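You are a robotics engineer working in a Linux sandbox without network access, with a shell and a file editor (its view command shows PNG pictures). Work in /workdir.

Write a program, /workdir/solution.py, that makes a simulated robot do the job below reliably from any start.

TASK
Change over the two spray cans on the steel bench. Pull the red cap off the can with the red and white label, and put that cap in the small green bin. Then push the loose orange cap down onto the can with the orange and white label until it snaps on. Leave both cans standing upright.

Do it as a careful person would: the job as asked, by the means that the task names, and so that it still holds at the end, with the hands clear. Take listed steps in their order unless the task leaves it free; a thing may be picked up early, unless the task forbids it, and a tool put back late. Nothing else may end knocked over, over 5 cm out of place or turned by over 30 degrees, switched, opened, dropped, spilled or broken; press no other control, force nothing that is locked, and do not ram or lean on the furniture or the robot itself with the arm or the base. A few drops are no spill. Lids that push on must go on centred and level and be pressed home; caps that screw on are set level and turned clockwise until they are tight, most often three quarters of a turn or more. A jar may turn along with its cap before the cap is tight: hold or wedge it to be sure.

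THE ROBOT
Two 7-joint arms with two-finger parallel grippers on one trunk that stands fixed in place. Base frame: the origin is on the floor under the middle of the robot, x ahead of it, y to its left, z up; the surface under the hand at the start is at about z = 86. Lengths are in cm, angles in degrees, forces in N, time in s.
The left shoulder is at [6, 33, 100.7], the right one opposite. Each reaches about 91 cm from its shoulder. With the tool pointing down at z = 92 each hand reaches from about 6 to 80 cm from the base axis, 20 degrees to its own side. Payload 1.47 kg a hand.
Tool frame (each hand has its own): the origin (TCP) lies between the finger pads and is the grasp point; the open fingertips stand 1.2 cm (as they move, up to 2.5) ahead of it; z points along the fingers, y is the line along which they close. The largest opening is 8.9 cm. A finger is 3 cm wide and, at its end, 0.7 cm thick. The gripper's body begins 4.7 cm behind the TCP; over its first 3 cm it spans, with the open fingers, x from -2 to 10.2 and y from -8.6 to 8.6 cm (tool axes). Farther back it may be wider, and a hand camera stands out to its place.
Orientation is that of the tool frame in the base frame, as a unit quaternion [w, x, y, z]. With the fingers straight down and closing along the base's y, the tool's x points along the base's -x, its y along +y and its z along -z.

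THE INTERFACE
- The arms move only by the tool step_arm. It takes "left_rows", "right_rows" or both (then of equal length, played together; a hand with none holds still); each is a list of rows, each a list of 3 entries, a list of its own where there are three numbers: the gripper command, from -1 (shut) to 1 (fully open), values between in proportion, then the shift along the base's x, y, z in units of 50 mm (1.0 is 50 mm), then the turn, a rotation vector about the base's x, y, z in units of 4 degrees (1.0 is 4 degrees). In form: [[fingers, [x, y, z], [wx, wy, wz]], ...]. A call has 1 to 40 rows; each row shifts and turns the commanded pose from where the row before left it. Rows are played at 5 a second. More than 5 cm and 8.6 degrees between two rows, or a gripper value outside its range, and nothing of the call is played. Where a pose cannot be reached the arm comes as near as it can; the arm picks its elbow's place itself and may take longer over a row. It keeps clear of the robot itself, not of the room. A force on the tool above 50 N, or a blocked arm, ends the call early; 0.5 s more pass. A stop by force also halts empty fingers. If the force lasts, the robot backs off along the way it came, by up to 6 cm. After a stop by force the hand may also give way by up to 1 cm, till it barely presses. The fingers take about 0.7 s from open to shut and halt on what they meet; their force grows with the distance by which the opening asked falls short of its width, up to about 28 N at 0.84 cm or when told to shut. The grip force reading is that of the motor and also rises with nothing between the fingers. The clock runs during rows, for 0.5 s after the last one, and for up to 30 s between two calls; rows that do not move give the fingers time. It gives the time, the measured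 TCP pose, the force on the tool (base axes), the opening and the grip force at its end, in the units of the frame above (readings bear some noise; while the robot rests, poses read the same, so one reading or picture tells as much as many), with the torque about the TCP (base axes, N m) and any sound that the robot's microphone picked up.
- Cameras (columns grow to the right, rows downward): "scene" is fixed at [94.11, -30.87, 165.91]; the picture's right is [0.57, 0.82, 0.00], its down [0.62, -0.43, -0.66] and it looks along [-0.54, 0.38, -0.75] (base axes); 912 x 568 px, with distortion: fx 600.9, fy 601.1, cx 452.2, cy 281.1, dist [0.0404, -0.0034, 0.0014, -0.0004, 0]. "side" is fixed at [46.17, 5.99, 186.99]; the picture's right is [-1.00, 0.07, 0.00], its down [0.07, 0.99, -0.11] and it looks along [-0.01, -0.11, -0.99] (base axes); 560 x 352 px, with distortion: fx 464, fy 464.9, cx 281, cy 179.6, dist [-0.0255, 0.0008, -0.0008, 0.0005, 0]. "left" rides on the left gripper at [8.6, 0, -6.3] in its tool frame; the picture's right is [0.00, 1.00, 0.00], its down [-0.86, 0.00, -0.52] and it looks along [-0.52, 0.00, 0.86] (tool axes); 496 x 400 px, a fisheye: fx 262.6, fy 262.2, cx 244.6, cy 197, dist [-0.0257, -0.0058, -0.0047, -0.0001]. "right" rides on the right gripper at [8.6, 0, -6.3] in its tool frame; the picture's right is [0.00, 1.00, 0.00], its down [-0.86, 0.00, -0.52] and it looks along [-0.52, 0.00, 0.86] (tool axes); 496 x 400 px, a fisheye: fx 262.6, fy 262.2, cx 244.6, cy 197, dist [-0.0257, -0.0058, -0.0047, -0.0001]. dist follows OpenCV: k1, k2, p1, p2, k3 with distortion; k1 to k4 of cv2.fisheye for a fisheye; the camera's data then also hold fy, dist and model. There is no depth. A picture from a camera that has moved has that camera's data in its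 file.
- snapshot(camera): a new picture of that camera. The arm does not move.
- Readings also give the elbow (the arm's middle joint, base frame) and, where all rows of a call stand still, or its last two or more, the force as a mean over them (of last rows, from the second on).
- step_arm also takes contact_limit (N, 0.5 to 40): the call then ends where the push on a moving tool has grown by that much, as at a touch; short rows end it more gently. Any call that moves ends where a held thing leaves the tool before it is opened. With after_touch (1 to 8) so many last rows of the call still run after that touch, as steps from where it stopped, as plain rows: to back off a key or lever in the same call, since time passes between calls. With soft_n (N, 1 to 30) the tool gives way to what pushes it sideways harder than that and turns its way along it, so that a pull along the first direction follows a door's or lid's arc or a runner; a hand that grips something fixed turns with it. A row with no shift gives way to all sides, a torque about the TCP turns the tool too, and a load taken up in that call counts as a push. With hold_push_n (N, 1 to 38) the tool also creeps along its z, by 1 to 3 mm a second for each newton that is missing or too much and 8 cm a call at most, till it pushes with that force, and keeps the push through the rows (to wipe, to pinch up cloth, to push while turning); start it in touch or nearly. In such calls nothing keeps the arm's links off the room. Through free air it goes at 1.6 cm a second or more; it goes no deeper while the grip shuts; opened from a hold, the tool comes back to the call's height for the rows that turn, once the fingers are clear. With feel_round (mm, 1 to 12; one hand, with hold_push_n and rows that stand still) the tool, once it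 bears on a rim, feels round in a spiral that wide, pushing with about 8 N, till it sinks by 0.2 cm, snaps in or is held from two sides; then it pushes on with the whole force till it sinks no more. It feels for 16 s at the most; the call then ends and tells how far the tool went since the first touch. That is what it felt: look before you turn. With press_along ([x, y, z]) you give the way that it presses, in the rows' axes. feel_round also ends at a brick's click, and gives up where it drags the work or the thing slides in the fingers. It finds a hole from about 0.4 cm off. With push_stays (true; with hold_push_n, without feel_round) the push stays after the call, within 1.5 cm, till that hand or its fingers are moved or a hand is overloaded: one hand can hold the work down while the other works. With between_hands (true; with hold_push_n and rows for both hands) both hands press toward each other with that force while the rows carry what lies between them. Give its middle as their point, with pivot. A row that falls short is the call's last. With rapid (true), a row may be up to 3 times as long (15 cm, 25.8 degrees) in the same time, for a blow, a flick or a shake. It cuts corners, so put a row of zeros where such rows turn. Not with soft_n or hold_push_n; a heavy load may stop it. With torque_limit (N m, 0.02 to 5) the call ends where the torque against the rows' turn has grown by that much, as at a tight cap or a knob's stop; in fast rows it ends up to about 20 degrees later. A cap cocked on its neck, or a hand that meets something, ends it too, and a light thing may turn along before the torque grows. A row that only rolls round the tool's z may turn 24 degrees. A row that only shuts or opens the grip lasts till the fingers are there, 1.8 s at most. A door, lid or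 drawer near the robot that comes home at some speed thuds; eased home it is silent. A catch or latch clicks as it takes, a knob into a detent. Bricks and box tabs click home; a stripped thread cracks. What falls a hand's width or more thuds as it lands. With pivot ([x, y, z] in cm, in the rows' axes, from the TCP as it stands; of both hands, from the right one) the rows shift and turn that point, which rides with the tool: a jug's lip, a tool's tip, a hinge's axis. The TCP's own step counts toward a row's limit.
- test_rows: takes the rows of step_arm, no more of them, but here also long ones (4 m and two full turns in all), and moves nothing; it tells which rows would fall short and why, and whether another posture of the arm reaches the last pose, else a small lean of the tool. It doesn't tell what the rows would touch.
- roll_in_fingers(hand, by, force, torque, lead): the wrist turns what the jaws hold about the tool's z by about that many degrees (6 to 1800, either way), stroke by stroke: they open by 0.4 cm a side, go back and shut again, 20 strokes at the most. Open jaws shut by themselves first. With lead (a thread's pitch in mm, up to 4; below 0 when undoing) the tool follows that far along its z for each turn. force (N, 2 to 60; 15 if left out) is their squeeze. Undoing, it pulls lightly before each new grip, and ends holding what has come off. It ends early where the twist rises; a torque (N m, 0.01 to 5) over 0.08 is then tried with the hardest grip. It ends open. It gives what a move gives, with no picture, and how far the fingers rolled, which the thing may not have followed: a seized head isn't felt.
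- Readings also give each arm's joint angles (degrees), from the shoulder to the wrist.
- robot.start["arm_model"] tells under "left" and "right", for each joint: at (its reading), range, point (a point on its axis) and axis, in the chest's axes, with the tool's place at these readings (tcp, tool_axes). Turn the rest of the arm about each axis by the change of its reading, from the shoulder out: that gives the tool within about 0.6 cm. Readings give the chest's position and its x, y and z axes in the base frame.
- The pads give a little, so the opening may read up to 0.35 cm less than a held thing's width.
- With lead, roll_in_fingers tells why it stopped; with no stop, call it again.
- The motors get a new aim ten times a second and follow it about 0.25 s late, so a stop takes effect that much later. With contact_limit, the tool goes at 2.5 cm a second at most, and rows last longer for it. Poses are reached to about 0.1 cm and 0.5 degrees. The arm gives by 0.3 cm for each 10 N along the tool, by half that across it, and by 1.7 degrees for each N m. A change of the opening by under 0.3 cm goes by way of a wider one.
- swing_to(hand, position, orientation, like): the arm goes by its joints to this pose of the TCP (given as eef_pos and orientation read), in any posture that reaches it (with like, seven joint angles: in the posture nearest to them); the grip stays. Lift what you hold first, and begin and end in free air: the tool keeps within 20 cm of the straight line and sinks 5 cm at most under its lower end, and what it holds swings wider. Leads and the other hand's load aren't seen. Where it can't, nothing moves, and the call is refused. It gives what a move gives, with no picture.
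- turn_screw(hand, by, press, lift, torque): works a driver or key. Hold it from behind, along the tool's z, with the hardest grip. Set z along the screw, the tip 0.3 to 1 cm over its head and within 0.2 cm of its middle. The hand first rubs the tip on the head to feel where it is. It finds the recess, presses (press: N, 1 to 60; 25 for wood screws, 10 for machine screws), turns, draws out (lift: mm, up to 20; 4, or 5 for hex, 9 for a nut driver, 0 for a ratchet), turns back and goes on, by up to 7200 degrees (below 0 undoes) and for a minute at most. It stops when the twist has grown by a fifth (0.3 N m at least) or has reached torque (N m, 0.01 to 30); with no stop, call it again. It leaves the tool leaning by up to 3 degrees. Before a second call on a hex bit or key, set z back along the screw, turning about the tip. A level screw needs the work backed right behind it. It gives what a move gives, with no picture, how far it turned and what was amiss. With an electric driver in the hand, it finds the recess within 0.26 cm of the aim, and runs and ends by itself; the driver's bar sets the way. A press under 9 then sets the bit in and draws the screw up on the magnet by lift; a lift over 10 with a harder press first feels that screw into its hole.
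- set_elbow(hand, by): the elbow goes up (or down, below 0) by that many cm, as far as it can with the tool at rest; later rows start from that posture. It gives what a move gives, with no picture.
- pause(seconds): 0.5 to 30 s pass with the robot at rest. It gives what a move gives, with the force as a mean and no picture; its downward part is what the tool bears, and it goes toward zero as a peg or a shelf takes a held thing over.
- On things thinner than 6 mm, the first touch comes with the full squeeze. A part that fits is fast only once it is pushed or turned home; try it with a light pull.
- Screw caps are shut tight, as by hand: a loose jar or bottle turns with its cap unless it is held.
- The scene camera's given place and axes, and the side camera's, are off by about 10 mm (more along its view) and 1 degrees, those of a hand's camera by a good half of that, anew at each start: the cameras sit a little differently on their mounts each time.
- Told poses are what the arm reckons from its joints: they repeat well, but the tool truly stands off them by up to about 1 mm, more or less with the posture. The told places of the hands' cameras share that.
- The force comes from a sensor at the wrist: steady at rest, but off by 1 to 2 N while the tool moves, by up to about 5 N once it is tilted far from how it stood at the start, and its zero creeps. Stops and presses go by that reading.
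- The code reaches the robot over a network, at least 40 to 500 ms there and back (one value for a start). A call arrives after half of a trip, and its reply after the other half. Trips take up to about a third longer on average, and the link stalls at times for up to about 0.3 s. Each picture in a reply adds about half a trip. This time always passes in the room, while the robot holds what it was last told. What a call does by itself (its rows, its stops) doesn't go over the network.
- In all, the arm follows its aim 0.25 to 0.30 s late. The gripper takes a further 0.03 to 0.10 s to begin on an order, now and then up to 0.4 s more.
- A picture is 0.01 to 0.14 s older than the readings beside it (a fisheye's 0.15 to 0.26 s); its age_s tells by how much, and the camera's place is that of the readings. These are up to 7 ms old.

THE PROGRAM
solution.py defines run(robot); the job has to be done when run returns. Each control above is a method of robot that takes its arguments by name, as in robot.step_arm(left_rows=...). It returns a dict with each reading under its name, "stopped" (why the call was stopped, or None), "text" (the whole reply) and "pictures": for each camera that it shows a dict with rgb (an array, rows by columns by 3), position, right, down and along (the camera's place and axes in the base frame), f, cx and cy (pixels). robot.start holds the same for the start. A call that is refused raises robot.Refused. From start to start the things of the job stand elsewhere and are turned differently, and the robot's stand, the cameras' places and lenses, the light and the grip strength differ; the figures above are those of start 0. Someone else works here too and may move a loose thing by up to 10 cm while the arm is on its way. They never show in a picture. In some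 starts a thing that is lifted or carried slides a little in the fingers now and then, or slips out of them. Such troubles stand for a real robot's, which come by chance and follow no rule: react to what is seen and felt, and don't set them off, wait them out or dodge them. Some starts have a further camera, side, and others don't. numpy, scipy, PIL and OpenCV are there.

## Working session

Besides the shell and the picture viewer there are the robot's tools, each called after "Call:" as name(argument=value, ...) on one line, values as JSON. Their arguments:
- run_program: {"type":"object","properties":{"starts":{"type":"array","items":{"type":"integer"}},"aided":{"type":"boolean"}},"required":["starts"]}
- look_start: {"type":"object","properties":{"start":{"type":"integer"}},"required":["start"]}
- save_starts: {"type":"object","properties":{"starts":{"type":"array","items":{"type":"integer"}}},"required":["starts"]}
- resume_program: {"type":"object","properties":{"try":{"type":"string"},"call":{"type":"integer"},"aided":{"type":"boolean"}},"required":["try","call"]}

Start 0 reads:
time_s: 0.0
left_eef_pos: [36.34, 14.71, 122.36]
left_orientation: [0.0, 0.0, 1.0, 0.0]
left_wrist_force: [0.0, 0.0, 0.0]
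left_wrist_torque: [0.0, 0.0, 0.0]
left_grip_width: 8.88
left_grip_force: 0.0
left_joint angles: [65.8, -18.4, -25.2, 90.2, -8.1, 106.4, -140.4]
left_elbow: [6.09, 38.2, 129.97]
right_eef_pos: [36.05, -15.3, 121.81]
right_orientation: [0.0, 0.0, 1.0, 0.0]
right_wrist_force: [0.0, 0.0, 0.0]
right_wrist_torque: [0.0, 0.0, 0.0]
right_grip_width: 8.88
right_grip_force: 0.1
right_joint angles: [65.4, -20.1, -24.7, 92.5, -8.6, 105.7, -140.3]
right_elbow: [5.7, -39.01, 129.92]
chest position: [0.0, 0.01, 100.72]
chest axes: [[1.0, -0.0002, 0.0], [0.0002, 1.0, 0.0], [0.0, 0.0, 1.0]]
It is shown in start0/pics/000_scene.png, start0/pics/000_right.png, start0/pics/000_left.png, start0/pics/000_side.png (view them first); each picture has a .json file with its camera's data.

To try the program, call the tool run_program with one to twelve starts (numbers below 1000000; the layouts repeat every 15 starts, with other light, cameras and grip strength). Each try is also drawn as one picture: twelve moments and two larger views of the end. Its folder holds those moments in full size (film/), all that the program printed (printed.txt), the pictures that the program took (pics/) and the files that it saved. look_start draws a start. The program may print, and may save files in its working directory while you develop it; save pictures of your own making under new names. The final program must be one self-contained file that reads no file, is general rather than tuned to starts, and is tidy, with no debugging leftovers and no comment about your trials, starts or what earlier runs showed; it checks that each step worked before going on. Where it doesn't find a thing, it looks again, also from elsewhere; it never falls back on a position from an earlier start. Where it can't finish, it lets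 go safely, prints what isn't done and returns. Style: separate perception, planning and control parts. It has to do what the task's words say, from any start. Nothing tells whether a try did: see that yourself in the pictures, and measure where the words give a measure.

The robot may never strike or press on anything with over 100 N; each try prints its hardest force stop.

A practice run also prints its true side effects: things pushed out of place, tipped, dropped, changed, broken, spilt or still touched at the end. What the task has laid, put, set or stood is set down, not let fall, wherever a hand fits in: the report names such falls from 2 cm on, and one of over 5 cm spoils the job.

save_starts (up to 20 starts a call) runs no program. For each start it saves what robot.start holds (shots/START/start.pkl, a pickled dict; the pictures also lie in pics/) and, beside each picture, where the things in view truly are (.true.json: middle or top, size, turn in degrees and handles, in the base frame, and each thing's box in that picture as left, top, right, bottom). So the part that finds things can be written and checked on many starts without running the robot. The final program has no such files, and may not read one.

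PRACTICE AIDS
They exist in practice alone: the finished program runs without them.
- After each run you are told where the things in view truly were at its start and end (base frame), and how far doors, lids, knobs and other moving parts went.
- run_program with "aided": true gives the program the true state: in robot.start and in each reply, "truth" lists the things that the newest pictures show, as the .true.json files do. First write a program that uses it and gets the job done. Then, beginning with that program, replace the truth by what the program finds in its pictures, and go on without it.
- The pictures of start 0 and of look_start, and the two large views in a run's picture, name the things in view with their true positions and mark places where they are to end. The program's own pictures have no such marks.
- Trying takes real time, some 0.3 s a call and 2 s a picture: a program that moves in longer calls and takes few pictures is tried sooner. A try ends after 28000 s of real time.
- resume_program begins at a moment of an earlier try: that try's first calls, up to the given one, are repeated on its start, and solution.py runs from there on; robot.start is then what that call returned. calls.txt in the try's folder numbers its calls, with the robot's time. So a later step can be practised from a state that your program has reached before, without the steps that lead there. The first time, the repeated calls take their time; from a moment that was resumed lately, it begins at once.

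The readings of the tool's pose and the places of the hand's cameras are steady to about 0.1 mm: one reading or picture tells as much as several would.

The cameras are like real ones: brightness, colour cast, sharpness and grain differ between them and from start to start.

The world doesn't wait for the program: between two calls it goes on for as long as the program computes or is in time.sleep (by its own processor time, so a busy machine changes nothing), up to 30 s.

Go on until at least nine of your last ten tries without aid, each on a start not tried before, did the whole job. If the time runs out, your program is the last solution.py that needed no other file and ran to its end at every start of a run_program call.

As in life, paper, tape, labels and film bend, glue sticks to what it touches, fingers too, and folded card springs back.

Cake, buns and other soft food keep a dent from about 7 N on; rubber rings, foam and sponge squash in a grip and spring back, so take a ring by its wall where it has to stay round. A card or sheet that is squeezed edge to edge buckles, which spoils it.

```bash
cd /workdir; ls -laR . | head -50; cat start0/pics/*.json; nproc; python3 -c "import cv2,scipy,numpy;print(cv2.__version__,scipy.__version__,numpy.__version__)"
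```

```text
.:
total 16
drwxr-xr-x  4 agent agent 4096 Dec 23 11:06 .
drwxr-xr-x 22 root  root  4096 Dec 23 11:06 ..
drwxr-xr-x  2 agent agent 4096 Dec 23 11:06 pics
drwxr-xr-x  3 agent agent 4096 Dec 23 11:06 start0

./pics:
total 8
drwxr-xr-x 2 agent agent 4096 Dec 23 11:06 .
drwxr-xr-x 4 agent agent 4096 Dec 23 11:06 ..

./start0:
total 12
drwxr-xr-x 3 agent agent 4096 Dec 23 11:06 .
drwxr-xr-x 4 agent agent 4096 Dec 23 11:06 ..
drwxr-xr-x 2 agent agent 4096 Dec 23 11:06 pics

./start0/pics:
total 1556
drwxr-xr-x 2 agent agent   4096 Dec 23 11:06 .
drwxr-xr-x 3 agent agent   4096 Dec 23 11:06 ..
-rw-r--r-- 1 agent agent    273 Jan  1  1970 000_left.json
-rw-r--r-- 1 agent agent 259683 Jan  1  1970 000_left.png
-rw-r--r-- 1 agent agent    274 Jan  1  1970 000_right.json
-rw-r--r-- 1 agent agent 293784 Jan  1  1970 000_right.png
-rw-r--r-- 1 agent agent    272 Jan  1  1970 000_scene.json
-rw-r--r-- 1 agent agent 724344 Jan  1  1970 000_scene.png
-rw-r--r-- 1 agent agent    274 Jan  1  1970 000_side.json
-rw-r--r-- 1 agent agent 284717 Jan  1  1970 000_side.png
{"position": [27.7, 14.71, 128.62], "right": [-0.0006, 1.0, -0.0019], "down": [0.8547, 0.0015, 0.5191], "along": [0.5191, -0.0012, -0.8547], "f": 262.6, "cx": 244.6, "cy": 197.0, "fy": 262.2, "dist": [-0.0257, -0.0058, -0.0047, -0.0001], "model": "fisheye", "age_s": 0.166}{"position": [27.46, -15.25, 128.09], "right": [0.0006, 1.0, -0.0015], "down": [0.8553, 0.0003, 0.5181], "along": [0.5181, -0.0016, -0.8553], "f": 262.6, "cx": 244.6, "cy": 197.0, "fy": 262.2, "dist": [-0.0257, -0.0058, -0.0047, -0.0001], "model": "fisheye", "age_s": 0.185}{"position": [94.11, -30.87, 165.91], "right": [0.5709, 0.821, 0.0], "down": [0.6168, -0.4289, -0.66], "along": [-0.5419, 0.3768, -0.7513], "f": 600.9, "cx": 452.2, "cy": 281.1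, "fy": 601.1, "dist": [0.0404, -0.0034, 0.0014, -0.0004, 0], "model": "radial", "age_s": 0.025}{"position": [46.17, 5.99, 186.99], "right": [-0.9977, 0.0673, 0.0], "down": [0.0669, 0.9919, -0.1081], "along": [-0.0073, -0.1079, -0.9941], "f": 464.0, "cx": 281.0, "cy": 179.6, "fy": 464.9, "dist": [-0.0255, 0.0008, -0.0008, 0.0005, 0], "model": "radial", "age_s": 0.035}2
4.12.0 1.16.1 2.3.5
```

View /workdir/start0/pics/000_scene.png

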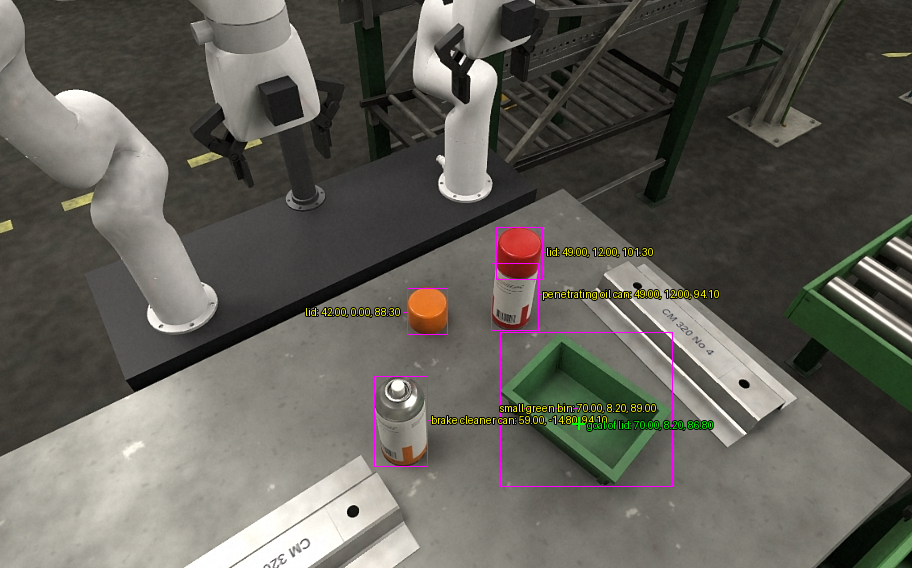

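View /workdir/start0/pics/000_right.png

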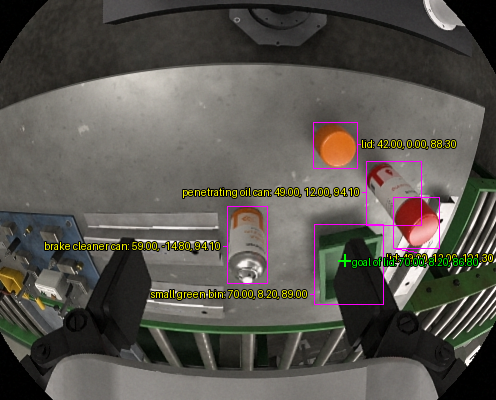

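View /workdir/start0/pics/000_left.png

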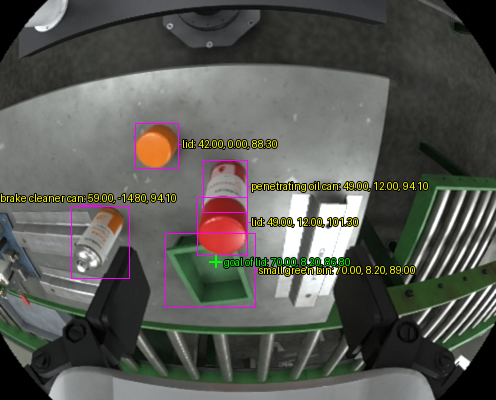

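View /workdir/start0/pics/000_side.png

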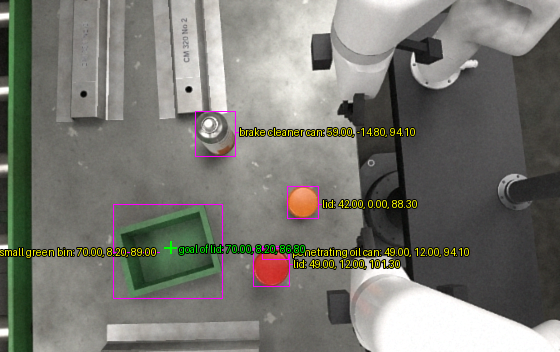

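Call:
save_starts(starts=[0,1,2,3,4,5,6,7,8,9,10,11,12,13,14,15,16,17,18,19])

```text
shots/0: start.pkl, pics/000_scene.true.json, pics/000_right.true.json, pics/000_left.true.json, pics/000_side.true.json
shots/1: start.pkl, pics/000_scene.true.json, pics/000_right.true.json, pics/000_left.true.json, pics/000_side.true.json
shots/2: start.pkl, pics/000_scene.true.json, pics/000_right.true.json, pics/000_left.true.json, pics/000_side.true.json
shots/3: start.pkl, pics/000_scene.true.json, pics/000_right.true.json, pics/000_left.true.json, pics/000_side.true.json
shots/4: start.pkl, pics/000_scene.true.json, pics/000_right.true.json, pics/000_left.true.json, pics/000_side.true.json
shots/5: start.pkl, pics/000_scene.true.json, pics/000_right.true.json, pics/000_left.true.json, pics/000_side.true.json
shots/6: start.pkl, pics/000_scene.true.json, pics/000_right.true.json, pics/000_left.true.json, pics/000_side.true.json
shots/7: start.pkl, pics/000_scene.true.json, pics/000_right.true.json, pics/000_left.true.json, pics/000_side.true.json
shots/8: start.pkl, pics/000_scene.true.json, pics/000_right.true.json, pics/000_left.true.json, pics/000_side.true.json
shots/9: start.pkl, pics/000_scene.true.json, pics/000_right.true.json, pics/000_left.true.json, pics/000_side.true.json
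shots/10: start.pkl, pics/000_scene.true.json, pics/000_right.true.json, pics/000_left.true.json, pics/000_side.true.json
shots/11: start.pkl, pics/000_scene.true.json, pics/000_right.true.json, pics/000_left.true.json, pics/000_side.true.json
shots/12: start.pkl, pics/000_scene.true.json, pics/000_right.true.json, pics/000_left.true.json, pics/000_side.true.json
shots/13: start.pkl, pics/000_scene.true.json, pics/000_right.true.json, pics/000_left.true.json, pics/000_side.true.json
shots/14: start.pkl, pics/000_scene.true.json, pics/000_right.true.json, pics/000_left.true.json, pics/000_side.true.json
shots/15: start.pkl, pics/000_scene.true.json, pics/000_right.true.json, pics/000_left.true.json, pics/000_side.true.json
shots/16: start.pkl, pics/000_scene.true.json, pics/000_right.true.json, pics/000_left.true.json, pics/000_side.true.json
shots/17: start.pkl, pics/000_scene.true.json, pics/000_right.true.json, pics/000_left.true.json, pics/000_side.true.json
shots/18: start.pkl, pics/000_scene.true.json, pics/000_right.true.json, pics/000_left.true.json, pics/000_side.true.json
shots/19: start.pkl, pics/000_scene.true.json, pics/000_right.true.json, pics/000_left.true.json, pics/000_side.true.json
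```

```bash
cd /workdir; ls shots/0/pics; cat shots/0/pics/000_scene.true.json; echo; python3 -c "
import pickle
s=pickle.load(open('shots/0/start.pkl','rb'))
for k,v in s.items():
    if k=='pictures':
        for c,p in v.items(): print(c,{a:(b if a!='rgb' else b.shape) for a,b in p.items()})
    else: print(k,repr(v))
"
```

```text
000_left.json
000_left.png
000_left.true.json
000_right.json
000_right.png
000_right.true.json
000_scene.json
000_scene.png
000_scene.true.json
000_side.json
000_side.png
000_side.true.json
{"time_s": 0.0, "things": [{"name": "penetrating oil can", "centre": [49.0, 12.0, 94.1], "size": [6.6, 6.6, 16.2], "yaw": -90.0, "tilt": 0, "foot_top_z": [86.0, 102.1], "box": [491, 263, 538, 330]}, {"name": "lid", "centre": [49.0, 12.0, 101.3], "size": [6.6, 6.6, 4.6], "yaw": -90.0, "tilt": 0, "foot_top_z": [99.0, 103.6], "box": [496, 227, 542, 279]}, {"name": "small green bin", "centre": [70.0, 8.2, 89.0], "size": [19.0, 14.0, 6.0], "yaw": 13.0, "tilt": 0, "foot_top_z": [86.0, 92.0], "box": [500, 332, 672, 486]}, {"name": "brake cleaner can", "centre": [59.0, -14.8, 94.1], "size": [6.6, 6.6, 16.2], "yaw": -110.0, "tilt": 0, "foot_top_z": [86.0, 102.1], "box": [374, 376, 427, 466]}, {"name": "lid", "centre": [42.0, 0.0, 88.3], "size": [6.6, 6.6, 4.6], "yaw": -90.0, "tilt": 0, "foot_top_z": [86.0, 90.5], "box": [407, 288, 447, 334]}]}
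stopped None
text 'time_s: 0.0\nleft_eef_pos: [36.34, 14.71, 122.36]\nleft_orientation: [0.0, 0.0, 1.0, 0.0]\nleft_wrist_force: [0.0, 0.0, 0.0]\nleft_wrist_torque: [0.0, 0.0, 0.0]\nleft_grip_width: 8.88\nleft_grip_force: 0.0\nleft_joint angles: [65.8, -18.4, -25.2, 90.2, -8.1, 106.4, -140.4]\nleft_elbow: [6.09, 38.2, 129.97]\nright_eef_pos: [36.05, -15.3, 121.81]\nright_orientation: [0.0, 0.0, 1.0, 0.0]\nright_wrist_force: [0.0, 0.0, 0.0]\nright_wrist_torque: [0.0, 0.0, 0.0]\nright_grip_width: 8.88\nright_grip_force: 0.1\nright_joint angles: [65.4, -20.1, -24.7, 92.5, -8.6, 105.7, -140.3]\nright_elbow: [5.7, -39.01, 129.92]\nchest position: [0.0, 0.01, 100.72]\nchest axes: [[1.0, -0.0002, 0.0], [0.0002, 1.0, 0.0], [0.0, 0.0, 1.0]]'
time_s 0.0
left_eef_pos [36.34, 14.71, 122.36]
left_orientation [0.0, 0.0, 1.0, 0.0]
left_wrist_force [0.0, 0.0, 0.0]
left_wrist_torque [0.0, 0.0, 0.0]
left_grip_width 8.88
left_grip_force 0.0
left_joint angles [65.8, -18.4, -25.2, 90.2, -8.1, 106.4, -140.4]
left_elbow [6.09, 38.2, 129.97]
right_eef_pos [36.05, -15.3, 121.81]
right_orientation [0.0, 0.0, 1.0, 0.0]
right_wrist_force [0.0, 0.0, 0.0]
right_wrist_torque [0.0, 0.0, 0.0]
right_grip_width 8.88
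right_grip_force 0.1
right_joint angles [65.4, -20.1, -24.7, 92.5, -8.6, 105.7, -140.3]
right_elbow [5.7, -39.01, 129.92]
chest position [0.0, 0.01, 100.72]
chest axes [[1.0, -0.0002, 0.0], [0.0002, 1.0, 0.0], [0.0, 0.0, 1.0]]
scene {'position': array([ 94.11, -30.87, 165.91]), 'right': array([0.5709, 0.821 , 0.    ]), 'down': array([ 0.6168, -0.4289, -0.66  ]), 'along': array([-0.5419,  0.3768, -0.7513]), 'f': 600.9, 'cx': 452.2, 'cy': 281.1, 'fy': 601.1, 'dist': array([ 0.0404, -0.0034,  0.0014, -0.0004,  0.    ]), 'model': 'radial', 'age_s': 0.025, 'rgb': (568, 912, 3)}
right {'position': array([ 27.46, -15.25, 128.09]), 'right': array([ 6.0e-04,  1.0e+00, -1.5e-03]), 'down': array([8.553e-01, 3.000e-04, 5.181e-01]), 'along': array([ 0.5181, -0.0016, -0.8553]), 'f': 262.6, 'cx': 244.6, 'cy': 197.0, 'fy': 262.2, 'dist': array([-0.0257, -0.0058, -0.0047, -0.0001]), 'model': 'fisheye', 'age_s': 0.185, 'rgb': (400, 496, 3)}
left {'position': array([ 27.7 ,  14.71, 128.62]), 'right': array([-6.0e-04,  1.0e+00, -1.9e-03]), 'down': array([0.8547, 0.0015, 0.5191]), 'along': array([ 0.5191, -0.0012, -0.8547]), 'f': 262.6, 'cx': 244.6, 'cy': 197.0, 'fy': 262.2, 'dist': array([-0.0257, -0.0058, -0.0047, -0.0001]), 'model': 'fisheye', 'age_s': 0.166, 'rgb': (400, 496, 3)}
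side {'position': array([ 46.17,   5.99, 186.99]), 'right': array([-0.9977,  0.0673,  0.    ]), 'down': array([ 0.0669,  0.9919, -0.1081]), 'along': array([-0.0073, -0.1079, -0.9941]), 'f': 464.0, 'cx': 281.0, 'cy': 179.6, 'fy': 464.9, 'dist': array([-0.0255,  0.0008, -0.0008,  0.0005,  0.    ]), 'model': 'radial', 'age_s': 0.035, 'rgb': (352, 560, 3)}
arm_model {'left': {'at': [65.82, -18.42, -25.16, 90.18, -8.05, 106.38, -140.43], 'range': [[-175.0, 175.0], [-116.0, 118.0], [-175.0, 175.0], [-3.0, 181.0], [-175.0, 175.0], [-95.0, 178.0], [-175.0, 175.0]], 'point': [[6.0, 33.0, 0.0], [6.0, 33.0, 0.0], [2.21, 41.45, 27.8], [6.09, 38.25, 29.3], [30.45, 19.57, 46.35], [30.45, 19.57, 46.35], [36.32, 14.72, 36.66]], 'axis': [[0.0, 0.0, -1.0], [0.9123, 0.4096, 0.0], [0.1294, -0.2883, -0.9488], [0.6605, 0.7387, -0.1343], [-0.74, 0.6102, -0.283], [0.6362, 0.7715, 0.0], [-0.0008, 0.0007, 1.0]], 'slides': [False, False, False, False, False, False, False], 'tcp': [36.33, 14.71, 21.68], 'tool_axes': [[-1.0, -0.0011, -0.0008], [-0.0011, 1.0, -0.0007], [0.0008, -0.0007, -1.0]]}, 'right': {'at': [65.4, -20.07, -24.72, 92.54, -8.59, 105.67, -140.31], 'range': [[-175.0, 175.0], [-116.0, 118.0], [-175.0, 175.0], [-3.0, 181.0], [-175.0, 175.0], [-95.0, 178.0], [-175.0, 175.0]], 'point': [[6.0, -33.0, 0.0], [6.0, -33.0, 0.0], [1.81, -42.14, 27.52], [5.68, -38.98, 29.16], [30.2, -20.14, 45.78], [30.2, -20.14, 45.78], [36.05, -15.29, 36.08]], 'axis': [[0.0, 0.0, 1.0], [-0.9092, 0.4163, 0.0], [-0.1429, -0.312, 0.9393], [-0.6623, 0.7353, 0.1435], [0.7411, 0.6148, 0.2698], [-0.6385, 0.7697, -0.0002], [-0.0001, -0.0004, -1.0]], 'slides': [False, False, False, False, False, False, False], 'tcp': [36.05, -15.29, 21.1], 'tool_axes': [[-1.0, 0.0001, 0.0001], [0.0001, 1.0, -0.0004], [-0.0001, -0.0004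, -1.0]]}}
```

```bash
cd /workdir; python3 -c "
import pickle,json
for i in range(20):
    s=pickle.load(open(f'shots/{i}/start.pkl','rb'))
    print(i,list(s['pictures']),s['left_eef_pos'],s['right_eef_pos'],s.get('chest position'),s['pictures']['scene']['position'])
    t=json.load(open(f'shots/{i}/pics/000_scene.true.json'))
    t=t if isinstance(t,list) else t.get('things',t)
    for o in t: print('    ',{k:v for k,v in o.items() if k!='box'})
"
```

```text
0 ['scene', 'right', 'left', 'side'] [36.34, 14.71, 122.36] [36.05, -15.3, 121.81] [0.0, 0.01, 100.72] [ 94.11 -30.87 165.91]
     {'name': 'penetrating oil can', 'centre': [49.0, 12.0, 94.1], 'size': [6.6, 6.6, 16.2], 'yaw': -90.0, 'tilt': 0, 'foot_top_z': [86.0, 102.1]}
     {'name': 'lid', 'centre': [49.0, 12.0, 101.3], 'size': [6.6, 6.6, 4.6], 'yaw': -90.0, 'tilt': 0, 'foot_top_z': [99.0, 103.6]}
     {'name': 'small green bin', 'centre': [70.0, 8.2, 89.0], 'size': [19.0, 14.0, 6.0], 'yaw': 13.0, 'tilt': 0, 'foot_top_z': [86.0, 92.0]}
     {'name': 'brake cleaner can', 'centre': [59.0, -14.8, 94.1], 'size': [6.6, 6.6, 16.2], 'yaw': -110.0, 'tilt': 0, 'foot_top_z': [86.0, 102.1]}
     {'name': 'lid', 'centre': [42.0, 0.0, 88.3], 'size': [6.6, 6.6, 4.6], 'yaw': -90.0, 'tilt': 0, 'foot_top_z': [86.0, 90.5]}
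1 ['scene', 'right', 'left', 'side'] [35.69, 16.03, 124.6] [37.58, -10.92, 121.72] [-0.01, 0.01, 100.68] [ 83.92 -47.33 158.93]
     {'name': 'penetrating oil can', 'centre': [52.4, 13.8, 94.1], 'size': [6.6, 6.6, 16.2], 'yaw': 105.0, 'tilt': 0, 'foot_top_z': [86.0, 102.1]}
     {'name': 'lid', 'centre': [52.4, 13.8, 101.3], 'size': [6.6, 6.6, 4.6], 'yaw': 105.0, 'tilt': 0, 'foot_top_z': [99.0, 103.6]}
     {'name': 'small green bin', 'centre': [69.7, 9.0, 89.0], 'size': [19.0, 14.0, 6.0], 'yaw': 105.0, 'tilt': 0, 'foot_top_z': [86.0, 92.0]}
     {'name': 'brake cleaner can', 'centre': [50.5, -10.3, 94.1], 'size': [6.6, 6.6, 16.2], 'yaw': 130.0, 'tilt': 0, 'foot_top_z': [86.0, 102.1]}
     {'name': 'lid', 'centre': [37.0, 0.0, 88.3], 'size': [6.6, 6.6, 4.6], 'yaw': -90.0, 'tilt': 0, 'foot_top_z': [86.0, 90.5]}
2 ['scene', 'right', 'left', 'side'] [36.43, 14.41, 119.19] [37.91, -10.11, 116.27] [0.0, 0.02, 100.7] [ 68.59  95.35 176.05]
     {'name': 'penetrating oil can', 'centre': [47.4, 12.0, 94.1], 'size': [6.6, 6.6, 16.2], 'yaw': -90.0, 'tilt': 0, 'foot_top_z': [86.0, 102.1]}
     {'name': 'lid', 'centre': [47.4, 12.0, 101.3], 'size': [6.6, 6.6, 4.6], 'yaw': -90.0, 'tilt': 0, 'foot_top_z': [99.0, 103.6]}
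     {'name': 'small green bin', 'centre': [72.3, 9.8, 89.0], 'size': [19.0, 14.0, 6.0], 'yaw': 156.0, 'tilt': 0, 'foot_top_z': [86.0, 92.0]}
     {'name': 'brake cleaner can', 'centre': [47.4, -10.0, 94.1], 'size': [6.6, 6.6, 16.2], 'yaw': -90.0, 'tilt': 0, 'foot_top_z': [86.0, 102.1]}
     {'name': 'lid', 'centre': [42.0, 0.0, 88.3], 'size': [6.6, 6.6, 4.6], 'yaw': -90.0, 'tilt': 0, 'foot_top_z': [86.0, 90.5]}
3 ['scene', 'right', 'left', 'side'] [33.0, 21.09, 125.97] [31.14, -7.43, 123.77] [0.01, -0.0, 100.68] [ 66.16  69.83 151.84]
     {'name': 'penetrating oil can', 'centre': [45.7, 17.0, 94.1], 'size': [6.6, 6.6, 16.2], 'yaw': -90.0, 'tilt': 0, 'foot_top_z': [86.0, 102.1]}
     {'name': 'lid', 'centre': [45.7, 17.0, 101.3], 'size': [6.6, 6.6, 4.6], 'yaw': -90.0, 'tilt': 0, 'foot_top_z': [99.0, 103.6]}
     {'name': 'small green bin', 'centre': [67.4, 8.6, 89.0], 'size': [19.0, 14.0, 6.0], 'yaw': 139.0, 'tilt': 0, 'foot_top_z': [86.0, 92.0]}
     {'name': 'brake cleaner can', 'centre': [45.7, -5.0, 94.1], 'size': [6.6, 6.6, 16.2], 'yaw': -90.0, 'tilt': 0, 'foot_top_z': [86.0, 102.1]}
     {'name': 'lid', 'centre': [42.0, 5.0, 88.3], 'size': [6.6, 6.6, 4.6], 'yaw': -90.0, 'tilt': 0, 'foot_top_z': [86.0, 90.5]}
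4 ['scene', 'right', 'left', 'side'] [35.01, 17.61, 125.89] [38.32, -7.93, 115.9] [0.01, 0.0, 100.72] [ 78.81 -35.46 178.62]
     {'name': 'penetrating oil can', 'centre': [59.4, 21.8, 94.1], 'size': [6.6, 6.6, 16.2], 'yaw': -109.0, 'tilt': 0, 'foot_top_z': [86.0, 102.1]}
     {'name': 'lid', 'centre': [59.4, 21.8, 101.3], 'size': [6.6, 6.6, 4.6], 'yaw': -109.0, 'tilt': 0, 'foot_top_z': [99.0, 103.6]}
     {'name': 'small green bin', 'centre': [77.9, 6.9, 89.0], 'size': [19.0, 14.0, 6.0], 'yaw': 38.0, 'tilt': 0, 'foot_top_z': [86.0, 92.0]}
     {'name': 'brake cleaner can', 'centre': [55.3, -7.1, 94.1], 'size': [6.6, 6.6, 16.2], 'yaw': 163.0, 'tilt': 0, 'foot_top_z': [86.0, 102.1]}
     {'name': 'lid', 'centre': [37.0, 5.0, 88.3], 'size': [6.6, 6.6, 4.6], 'yaw': -90.0, 'tilt': 0, 'foot_top_z': [86.0, 90.5]}
     {'name': 'steel cross member', 'centre': [60.0, -31.5, 87.9], 'size': [32.0, 15.0, 3.8], 'yaw': -89.0, 'tilt': 0, 'foot_top_z': [86.0, 89.7]}
5 ['scene', 'right', 'left', 'side'] [36.18, 15.05, 120.27] [35.8, -15.85, 118.39] [-0.01, 0.02, 100.69] [ 60.65 -56.21 177.09]
     {'name': 'penetrating oil can', 'centre': [59.3, 11.7, 94.1], 'size': [6.6, 6.6, 16.2], 'yaw': -40.0, 'tilt': 0, 'foot_top_z': [86.0, 102.1]}
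     {'name': 'lid', 'centre': [59.3, 11.7, 101.3], 'size': [6.6, 6.6, 4.6], 'yaw': -40.0, 'tilt': 0, 'foot_top_z': [99.0, 103.6]}
     {'name': 'small green bin', 'centre': [89.4, -3.9, 89.0], 'size': [19.0, 14.0, 6.0], 'yaw': 83.0, 'tilt': 0, 'foot_top_z': [86.0, 92.0]}
     {'name': 'brake cleaner can', 'centre': [58.7, -4.8, 94.1], 'size': [6.6, 6.6, 16.2], 'yaw': 128.0, 'tilt': 0, 'foot_top_z': [86.0, 102.1]}
     {'name': 'lid', 'centre': [42.0, 0.0, 88.3], 'size': [6.6, 6.6, 4.6], 'yaw': -90.0, 'tilt': 0, 'foot_top_z': [86.0, 90.5]}
6 ['scene', 'right', 'left', 'side'] [35.36, 16.92, 119.62] [36.7, -13.82, 122.54] [-0.02, -0.0, 100.7] [ 83.91 -82.58 196.05]
     {'name': 'penetrating oil can', 'centre': [59.7, 8.4, 94.1], 'size': [6.6, 6.6, 16.2], 'yaw': 72.0, 'tilt': 0, 'foot_top_z': [86.0, 102.1]}
     {'name': 'lid', 'centre': [59.7, 8.4, 101.3], 'size': [6.6, 6.6, 4.6], 'yaw': 72.0, 'tilt': 0, 'foot_top_z': [99.0, 103.6]}
     {'name': 'small green bin', 'centre': [88.9, 2.5, 89.0], 'size': [19.0, 14.0, 6.0], 'yaw': -26.0, 'tilt': 0, 'foot_top_z': [86.0, 92.0]}
     {'name': 'brake cleaner can', 'centre': [57.5, -4.7, 94.1], 'size': [6.6, 6.6, 16.2], 'yaw': 39.0, 'tilt': 0, 'foot_top_z': [86.0, 102.1]}
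     {'name': 'lid', 'centre': [42.0, 5.0, 88.3], 'size': [6.6, 6.6, 4.6], 'yaw': -90.0, 'tilt': 0, 'foot_top_z': [86.0, 90.5]}
7 ['scene', 'right', 'left', 'side'] [34.78, 17.99, 122.23] [37.61, -10.93, 120.33] [-0.01, 0.01, 100.71] [ 50.17  67.8  157.68]
     {'name': 'penetrating oil can', 'centre': [50.0, 12.0, 94.1], 'size': [6.6, 6.6, 16.2], 'yaw': -90.0, 'tilt': 0, 'foot_top_z': [86.0, 102.1]}
     {'name': 'lid', 'centre': [50.0, 12.0, 101.3], 'size': [6.6, 6.6, 4.6], 'yaw': -90.0, 'tilt': 0, 'foot_top_z': [99.0, 103.6]}
     {'name': 'small green bin', 'centre': [70.8, -3.7, 89.0], 'size': [19.0, 14.0, 6.0], 'yaw': 172.0, 'tilt': 0, 'foot_top_z': [86.0, 92.0]}
     {'name': 'brake cleaner can', 'centre': [50.0, -10.0, 94.1], 'size': [6.6, 6.6, 16.2], 'yaw': -90.0, 'tilt': 0, 'foot_top_z': [86.0, 102.1]}
     {'name': 'lid', 'centre': [42.0, 0.0, 88.3], 'size': [6.6, 6.6, 4.6], 'yaw': -90.0, 'tilt': 0, 'foot_top_z': [86.0, 90.5]}
8 ['scene', 'right', 'left', 'side'] [31.25, 7.06, 125.6] [35.47, -16.73, 120.21] [-0.01, 0.01, 100.71] [114.91  67.17 163.04]
     {'name': 'penetrating oil can', 'centre': [51.7, 2.0, 94.1], 'size': [6.6, 6.6, 16.2], 'yaw': -122.0, 'tilt': 0, 'foot_top_z': [86.0, 102.1]}
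     {'name': 'lid', 'centre': [51.7, 2.0, 101.3], 'size': [6.6, 6.6, 4.6], 'yaw': -122.0, 'tilt': 0, 'foot_top_z': [99.0, 103.6]}
     {'name': 'small green bin', 'centre': [68.1, 0.0, 89.0], 'size': [19.0, 14.0, 6.0], 'yaw': -3.0, 'tilt': 0, 'foot_top_z': [86.0, 92.0]}
     {'name': 'brake cleaner can', 'centre': [51.7, -15.7, 94.1], 'size': [6.6, 6.6, 16.2], 'yaw': 101.0, 'tilt': 0, 'foot_top_z': [86.0, 102.1]}
     {'name': 'lid', 'centre': [37.0, -5.0, 88.3], 'size': [6.6, 6.6, 4.6], 'yaw': -90.0, 'tilt': 0, 'foot_top_z': [86.0, 90.5]}
9 ['scene', 'right', 'left', 'side'] [37.79, 26.7, 119.21] [38.37, -7.88, 119.43] [0.0, -0.01, 100.69] [ 89.3   -4.6  173.03]
     {'name': 'penetrating oil can', 'centre': [37.0, 17.0, 94.1], 'size': [6.6, 6.6, 16.2], 'yaw': -90.0, 'tilt': 0, 'foot_top_z': [86.0, 102.1]}
     {'name': 'lid', 'centre': [37.0, 17.0, 101.3], 'size': [6.6, 6.6, 4.6], 'yaw': -90.0, 'tilt': 0, 'foot_top_z': [99.0, 103.6]}
     {'name': 'small green bin', 'centre': [63.0, 7.1, 89.0], 'size': [19.0, 14.0, 6.0], 'yaw': -30.0, 'tilt': 0, 'foot_top_z': [86.0, 92.0]}
     {'name': 'brake cleaner can', 'centre': [56.1, -8.5, 94.1], 'size': [6.6, 6.6, 16.2], 'yaw': 89.0, 'tilt': 0, 'foot_top_z': [86.0, 102.1]}
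     {'name': 'lid', 'centre': [42.0, 5.0, 88.3], 'size': [6.6, 6.6, 4.6], 'yaw': -90.0, 'tilt': 0, 'foot_top_z': [86.0, 90.5]}
     {'name': 'steel cross member', 'centre': [57.0, 36.0, 87.9], 'size': [32.0, 15.0, 3.8], 'yaw': -2.0, 'tilt': 0, 'foot_top_z': [86.0, 89.7]}
10 ['scene', 'right', 'left', 'side'] [34.74, 18.13, 117.42] [36.52, -14.17, 117.5] [-0.0, 0.01, 100.69] [ 91.76  46.01 178.4 ]
     {'name': 'penetrating oil can', 'centre': [68.9, 10.9, 94.1], 'size': [6.6, 6.6, 16.2], 'yaw': -145.0, 'tilt': 0, 'foot_top_z': [86.0, 102.1]}
     {'name': 'lid', 'centre': [68.9, 10.9, 101.3], 'size': [6.6, 6.6, 4.6], 'yaw': -145.0, 'tilt': 0, 'foot_top_z': [99.0, 103.6]}
     {'name': 'small green bin', 'centre': [91.3, 4.7, 89.0], 'size': [19.0, 14.0, 6.0], 'yaw': 173.0, 'tilt': 0, 'foot_top_z': [86.0, 92.0]}
     {'name': 'brake cleaner can', 'centre': [68.6, -10.2, 94.1], 'size': [6.6, 6.6, 16.2], 'yaw': -13.0, 'tilt': 0, 'foot_top_z': [86.0, 102.1]}
     {'name': 'lid', 'centre': [42.0, 0.0, 88.3], 'size': [6.6, 6.6, 4.6], 'yaw': -90.0, 'tilt': 0, 'foot_top_z': [86.0, 90.5]}
11 ['scene', 'right', 'left', 'side'] [37.76, 10.27, 123.1] [34.6, -18.35, 121.42] [-0.01, -0.01, 100.71] [107.83  46.38 150.98]
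     {'name': 'penetrating oil can', 'centre': [56.7, 6.2, 94.1], 'size': [6.6, 6.6, 16.2], 'yaw': 139.0, 'tilt': 0, 'foot_top_z': [86.0, 102.1]}
     {'name': 'lid', 'centre': [56.7, 6.2, 101.3], 'size': [6.6, 6.6, 4.6], 'yaw': 139.0, 'tilt': 0, 'foot_top_z': [99.0, 103.6]}
     {'name': 'small green bin', 'centre': [78.3, -7.5, 89.0], 'size': [19.0, 14.0, 6.0], 'yaw': 47.0, 'tilt': 0, 'foot_top_z': [86.0, 92.0]}
     {'name': 'brake cleaner can', 'centre': [48.7, -18.9, 94.1], 'size': [6.6, 6.6, 16.2], 'yaw': -5.0, 'tilt': 0, 'foot_top_z': [86.0, 102.1]}
     {'name': 'lid', 'centre': [32.0, -10.0, 88.3], 'size': [6.6, 6.6, 4.6], 'yaw': -90.0, 'tilt': 0, 'foot_top_z': [86.0, 90.5]}
     {'name': 'steel cross member', 'centre': [59.9, 21.0, 87.9], 'size': [32.0, 15.0, 3.8], 'yaw': -2.0, 'tilt': 0, 'foot_top_z': [86.0, 89.7]}
12 ['scene', 'right', 'left', 'side'] [37.52, 11.17, 119.67] [35.1, -17.33, 116.17] [0.0, -0.02, 100.69] [116.78  15.79 150.86]
     {'name': 'penetrating oil can', 'centre': [56.0, 10.1, 94.1], 'size': [6.6, 6.6, 16.2], 'yaw': -80.0, 'tilt': 0, 'foot_top_z': [86.0, 102.1]}
     {'name': 'lid', 'centre': [56.0, 10.1, 101.3], 'size': [6.6, 6.6, 4.6], 'yaw': -80.0, 'tilt': 0, 'foot_top_z': [99.0, 103.6]}
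     {'name': 'small green bin', 'centre': [68.2, -12.2, 89.0], 'size': [19.0, 14.0, 6.0], 'yaw': 129.0, 'tilt': 0, 'foot_top_z': [86.0, 92.0]}
     {'name': 'brake cleaner can', 'centre': [45.8, -9.9, 94.1], 'size': [6.6, 6.6, 16.2], 'yaw': 64.0, 'tilt': 0, 'foot_top_z': [86.0, 102.1]}
     {'name': 'lid', 'centre': [32.0, -10.0, 88.3], 'size': [6.6, 6.6, 4.6], 'yaw': -90.0, 'tilt': 0, 'foot_top_z': [86.0, 90.5]}
13 ['scene', 'right', 'left', 'side'] [31.08, 64.24, 118.61] [38.06, -9.22, 117.76] [-0.01, -0.0, 100.69] [104.35  91.8  168.86]
     {'name': 'penetrating oil can', 'centre': [72.2, 21.7, 94.1], 'size': [6.6, 6.6, 16.2], 'yaw': 77.0, 'tilt': 0, 'foot_top_z': [86.0, 102.1]}
     {'name': 'lid', 'centre': [72.2, 21.7, 101.3], 'size': [6.6, 6.6, 4.6], 'yaw': 77.0, 'tilt': 0, 'foot_top_z': [99.0, 103.6]}
     {'name': 'small green bin', 'centre': [90.6, -3.7, 89.0], 'size': [19.0, 14.0, 6.0], 'yaw': -95.0, 'tilt': 0, 'foot_top_z': [86.0, 92.0]}
     {'name': 'brake cleaner can', 'centre': [72.5, 3.0, 94.1], 'size': [6.6, 6.6, 16.2], 'yaw': 41.0, 'tilt': 0, 'foot_top_z': [86.0, 102.1]}
     {'name': 'lid', 'centre': [47.0, 5.0, 88.3], 'size': [6.6, 6.6, 4.6], 'yaw': -90.0, 'tilt': 0, 'foot_top_z': [86.0, 90.5]}
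14 ['scene', 'right', 'left', 'side'] [37.19, 12.17, 121.58] [35.46, -16.58, 119.01] [0.01, 0.01, 100.7] [ 92.33 -57.79 146.72]
     {'name': 'penetrating oil can', 'centre': [58.9, 6.5, 94.1], 'size': [6.6, 6.6, 16.2], 'yaw': 50.0, 'tilt': 0, 'foot_top_z': [86.0, 102.1]}
     {'name': 'lid', 'centre': [58.9, 6.5, 101.3], 'size': [6.6, 6.6, 4.6], 'yaw': 50.0, 'tilt': 0, 'foot_top_z': [99.0, 103.6]}
     {'name': 'small green bin', 'centre': [75.5, 7.9, 89.0], 'size': [19.0, 14.0, 6.0], 'yaw': 102.0, 'tilt': 0, 'foot_top_z': [86.0, 92.0]}
     {'name': 'brake cleaner can', 'centre': [58.9, -14.5, 94.1], 'size': [6.6, 6.6, 16.2], 'yaw': 118.0, 'tilt': 0, 'foot_top_z': [86.0, 102.1]}
     {'name': 'lid', 'centre': [42.0, 0.0, 88.3], 'size': [6.6, 6.6, 4.6], 'yaw': -90.0, 'tilt': 0, 'foot_top_z': [86.0, 90.5]}
15 ['scene', 'right', 'left', 'side'] [36.04, 15.4, 116.46] [37.2, -12.22, 124.49] [0.01, -0.0, 100.7] [ 87.58 -53.93 152.54]
     {'name': 'penetrating oil can', 'centre': [49.0, 12.0, 94.1], 'size': [6.6, 6.6, 16.2], 'yaw': -90.0, 'tilt': 0, 'foot_top_z': [86.0, 102.1]}
     {'name': 'lid', 'centre': [49.0, 12.0, 101.3], 'size': [6.6, 6.6, 4.6], 'yaw': -90.0, 'tilt': 0, 'foot_top_z': [99.0, 103.6]}
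     {'name': 'small green bin', 'centre': [70.0, 8.2, 89.0], 'size': [19.0, 14.0, 6.0], 'yaw': 13.0, 'tilt': 0, 'foot_top_z': [86.0, 92.0]}
     {'name': 'brake cleaner can', 'centre': [59.0, -14.8, 94.1], 'size': [6.6, 6.6, 16.2], 'yaw': -110.0, 'tilt': 0, 'foot_top_z': [86.0, 102.1]}
     {'name': 'lid', 'centre': [42.0, 0.0, 88.3], 'size': [6.6, 6.6, 4.6], 'yaw': -90.0, 'tilt': 0, 'foot_top_z': [86.0, 90.5]}
16 ['scene', 'right', 'left', 'side'] [34.38, 18.64, 116.88] [36.4, -14.35, 117.2] [0.01, 0.01, 100.7] [ 91.13  31.19 168.45]
     {'name': 'penetrating oil can', 'centre': [52.4, 13.8, 94.1], 'size': [6.6, 6.6, 16.2], 'yaw': 105.0, 'tilt': 0, 'foot_top_z': [86.0, 102.1]}
     {'name': 'lid', 'centre': [52.4, 13.8, 101.3], 'size': [6.6, 6.6, 4.6], 'yaw': 105.0, 'tilt': 0, 'foot_top_z': [99.0, 103.6]}
     {'name': 'small green bin', 'centre': [69.7, 9.0, 89.0], 'size': [19.0, 14.0, 6.0], 'yaw': 105.0, 'tilt': 0, 'foot_top_z': [86.0, 92.0]}
     {'name': 'brake cleaner can', 'centre': [50.5, -10.3, 94.1], 'size': [6.6, 6.6, 16.2], 'yaw': 130.0, 'tilt': 0, 'foot_top_z': [86.0, 102.1]}
     {'name': 'lid', 'centre': [37.0, 0.0, 88.3], 'size': [6.6, 6.6, 4.6], 'yaw': -90.0, 'tilt': 0, 'foot_top_z': [86.0, 90.5]}
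     {'name': 'steel cross member', 'centre': [61.0, 31.0, 87.9], 'size': [32.0, 15.0, 3.8], 'yaw': -2.0, 'tilt': 0, 'foot_top_z': [86.0, 89.7]}
     {'name': 'steel cross member', 'centre': [60.0, -36.5, 87.9], 'size': [32.0, 15.0, 3.8], 'yaw': -89.0, 'tilt': 0, 'foot_top_z': [86.0, 89.7]}
17 ['scene', 'right', 'left', 'side'] [36.31, 14.57, 119.94] [30.08, -11.06, 125.63] [-0.02, -0.01, 100.71] [ 21.   -57.24 152.58]
     {'name': 'penetrating oil can', 'centre': [47.4, 12.0, 94.1], 'size': [6.6, 6.6, 16.2], 'yaw': -90.0, 'tilt': 0, 'foot_top_z': [86.0, 102.1]}
     {'name': 'lid', 'centre': [47.4, 12.0, 101.3], 'size': [6.6, 6.6, 4.6], 'yaw': -90.0, 'tilt': 0, 'foot_top_z': [99.0, 103.6]}
     {'name': 'small green bin', 'centre': [72.3, 9.8, 89.0], 'size': [19.0, 14.0, 6.0], 'yaw': 156.0, 'tilt': 0, 'foot_top_z': [86.0, 92.0]}
     {'name': 'brake cleaner can', 'centre': [47.4, -10.0, 94.1], 'size': [6.6, 6.6, 16.2], 'yaw': -90.0, 'tilt': 0, 'foot_top_z': [86.0, 102.1]}
     {'name': 'lid', 'centre': [42.0, 0.0, 88.3], 'size': [6.6, 6.6, 4.6], 'yaw': -90.0, 'tilt': 0, 'foot_top_z': [86.0, 90.5]}
18 ['scene', 'right', 'left', 'side'] [32.44, 21.91, 122.49] [31.46, -6.15, 124.65] [-0.01, -0.01, 100.7] [ 85.38 -44.83 156.41]
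     {'name': 'penetrating oil can', 'centre': [45.7, 17.0, 94.1], 'size': [6.6, 6.6, 16.2], 'yaw': -90.0, 'tilt': 0, 'foot_top_z': [86.0, 102.1]}
     {'name': 'lid', 'centre': [45.7, 17.0, 101.3], 'size': [6.6, 6.6, 4.6], 'yaw': -90.0, 'tilt': 0, 'foot_top_z': [99.0, 103.6]}
     {'name': 'small green bin', 'centre': [67.4, 8.6, 89.0], 'size': [19.0, 14.0, 6.0], 'yaw': 139.0, 'tilt': 0, 'foot_top_z': [86.0, 92.0]}
     {'name': 'brake cleaner can', 'centre': [45.7, -5.0, 94.1], 'size': [6.6, 6.6, 16.2], 'yaw': -90.0, 'tilt': 0, 'foot_top_z': [86.0, 102.1]}
     {'name': 'lid', 'centre': [42.0, 5.0, 88.3], 'size': [6.6, 6.6, 4.6], 'yaw': -90.0, 'tilt': 0, 'foot_top_z': [86.0, 90.5]}
19 ['scene', 'right', 'left', 'side'] [34.24, 19.1, 120.85] [38.39, -7.67, 121.74] [0.02, 0.01, 100.71] [ 68.36  76.11 158.62]
     {'name': 'penetrating oil can', 'centre': [59.4, 21.8, 94.1], 'size': [6.6, 6.6, 16.2], 'yaw': -109.0, 'tilt': 0, 'foot_top_z': [86.0, 102.1]}
     {'name': 'lid', 'centre': [59.4, 21.8, 101.3], 'size': [6.6, 6.6, 4.6], 'yaw': -109.0, 'tilt': 0, 'foot_top_z': [99.0, 103.6]}
     {'name': 'small green bin', 'centre': [77.9, 6.9, 89.0], 'size': [19.0, 14.0, 6.0], 'yaw': 38.0, 'tilt': 0, 'foot_top_z': [86.0, 92.0]}
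     {'name': 'brake cleaner can', 'centre': [55.3, -7.1, 94.1], 'size': [6.6, 6.6, 16.2], 'yaw': 163.0, 'tilt': 0, 'foot_top_z': [86.0, 102.1]}
     {'name': 'lid', 'centre': [37.0, 5.0, 88.3], 'size': [6.6, 6.6, 4.6], 'yaw': -90.0, 'tilt': 0, 'foot_top_z': [86.0, 90.5]}
```

```bash
cd /workdir; mkdir -p dev; cat > dev/montage.py <<'E'
import sys,cv2,numpy as np
def montage(files,out,cols,w=None,labels=None):
    ims=[]
    for i,f in enumerate(files):
        im=cv2.imread(f) if isinstance(f,str) else f.copy()
        if w: im=cv2.resize(im,(w,int(im.shape[0]*w/im.shape[1])),interpolation=cv2.INTER_AREA)
        cv2.putText(im,str(labels[i]) if labels else str(i),(5,18),0,0.6,(0,255,255),2)
        ims.append(im)
    H=max(i.shape[0] for i in ims);W=max(i.shape[1] for i in ims)
    rows=(len(ims)+cols-1)//cols
    M=np.zeros((rows*H,cols*W,3),np.uint8)
    for k,im in enumerate(ims):
        M[k//cols*H:k//cols*H+im.shape[0],k%cols*W:k%cols*W+im.shape[1]]=im
    cv2.imwrite(out,M)
if __name__=='__main__':
    montage(sys.argv[4:],sys.argv[1],int(sys.argv[2]),int(sys.argv[3]) or None,[f[-22:] for f in sys.argv[4:]])
E
python3 dev/montage.py dev/m1.png 3 640 $(for i in 1 2 3 4 5 6 7 8 9; do echo shots/$i/pics/000_scene.png; done)
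python3 dev/montage.py dev/m2.png 3 640 $(for i in 10 11 12 13 14 15 16 17 18; do echo shots/$i/pics/000_scene.png; done)
python3 dev/montage.py dev/m3.png 4 0 $(for i in 1 2 3 4 5 6 8 9 10 11 12 13; do echo shots/$i/pics/000_left.png; done)
```

```text
(no output)
```

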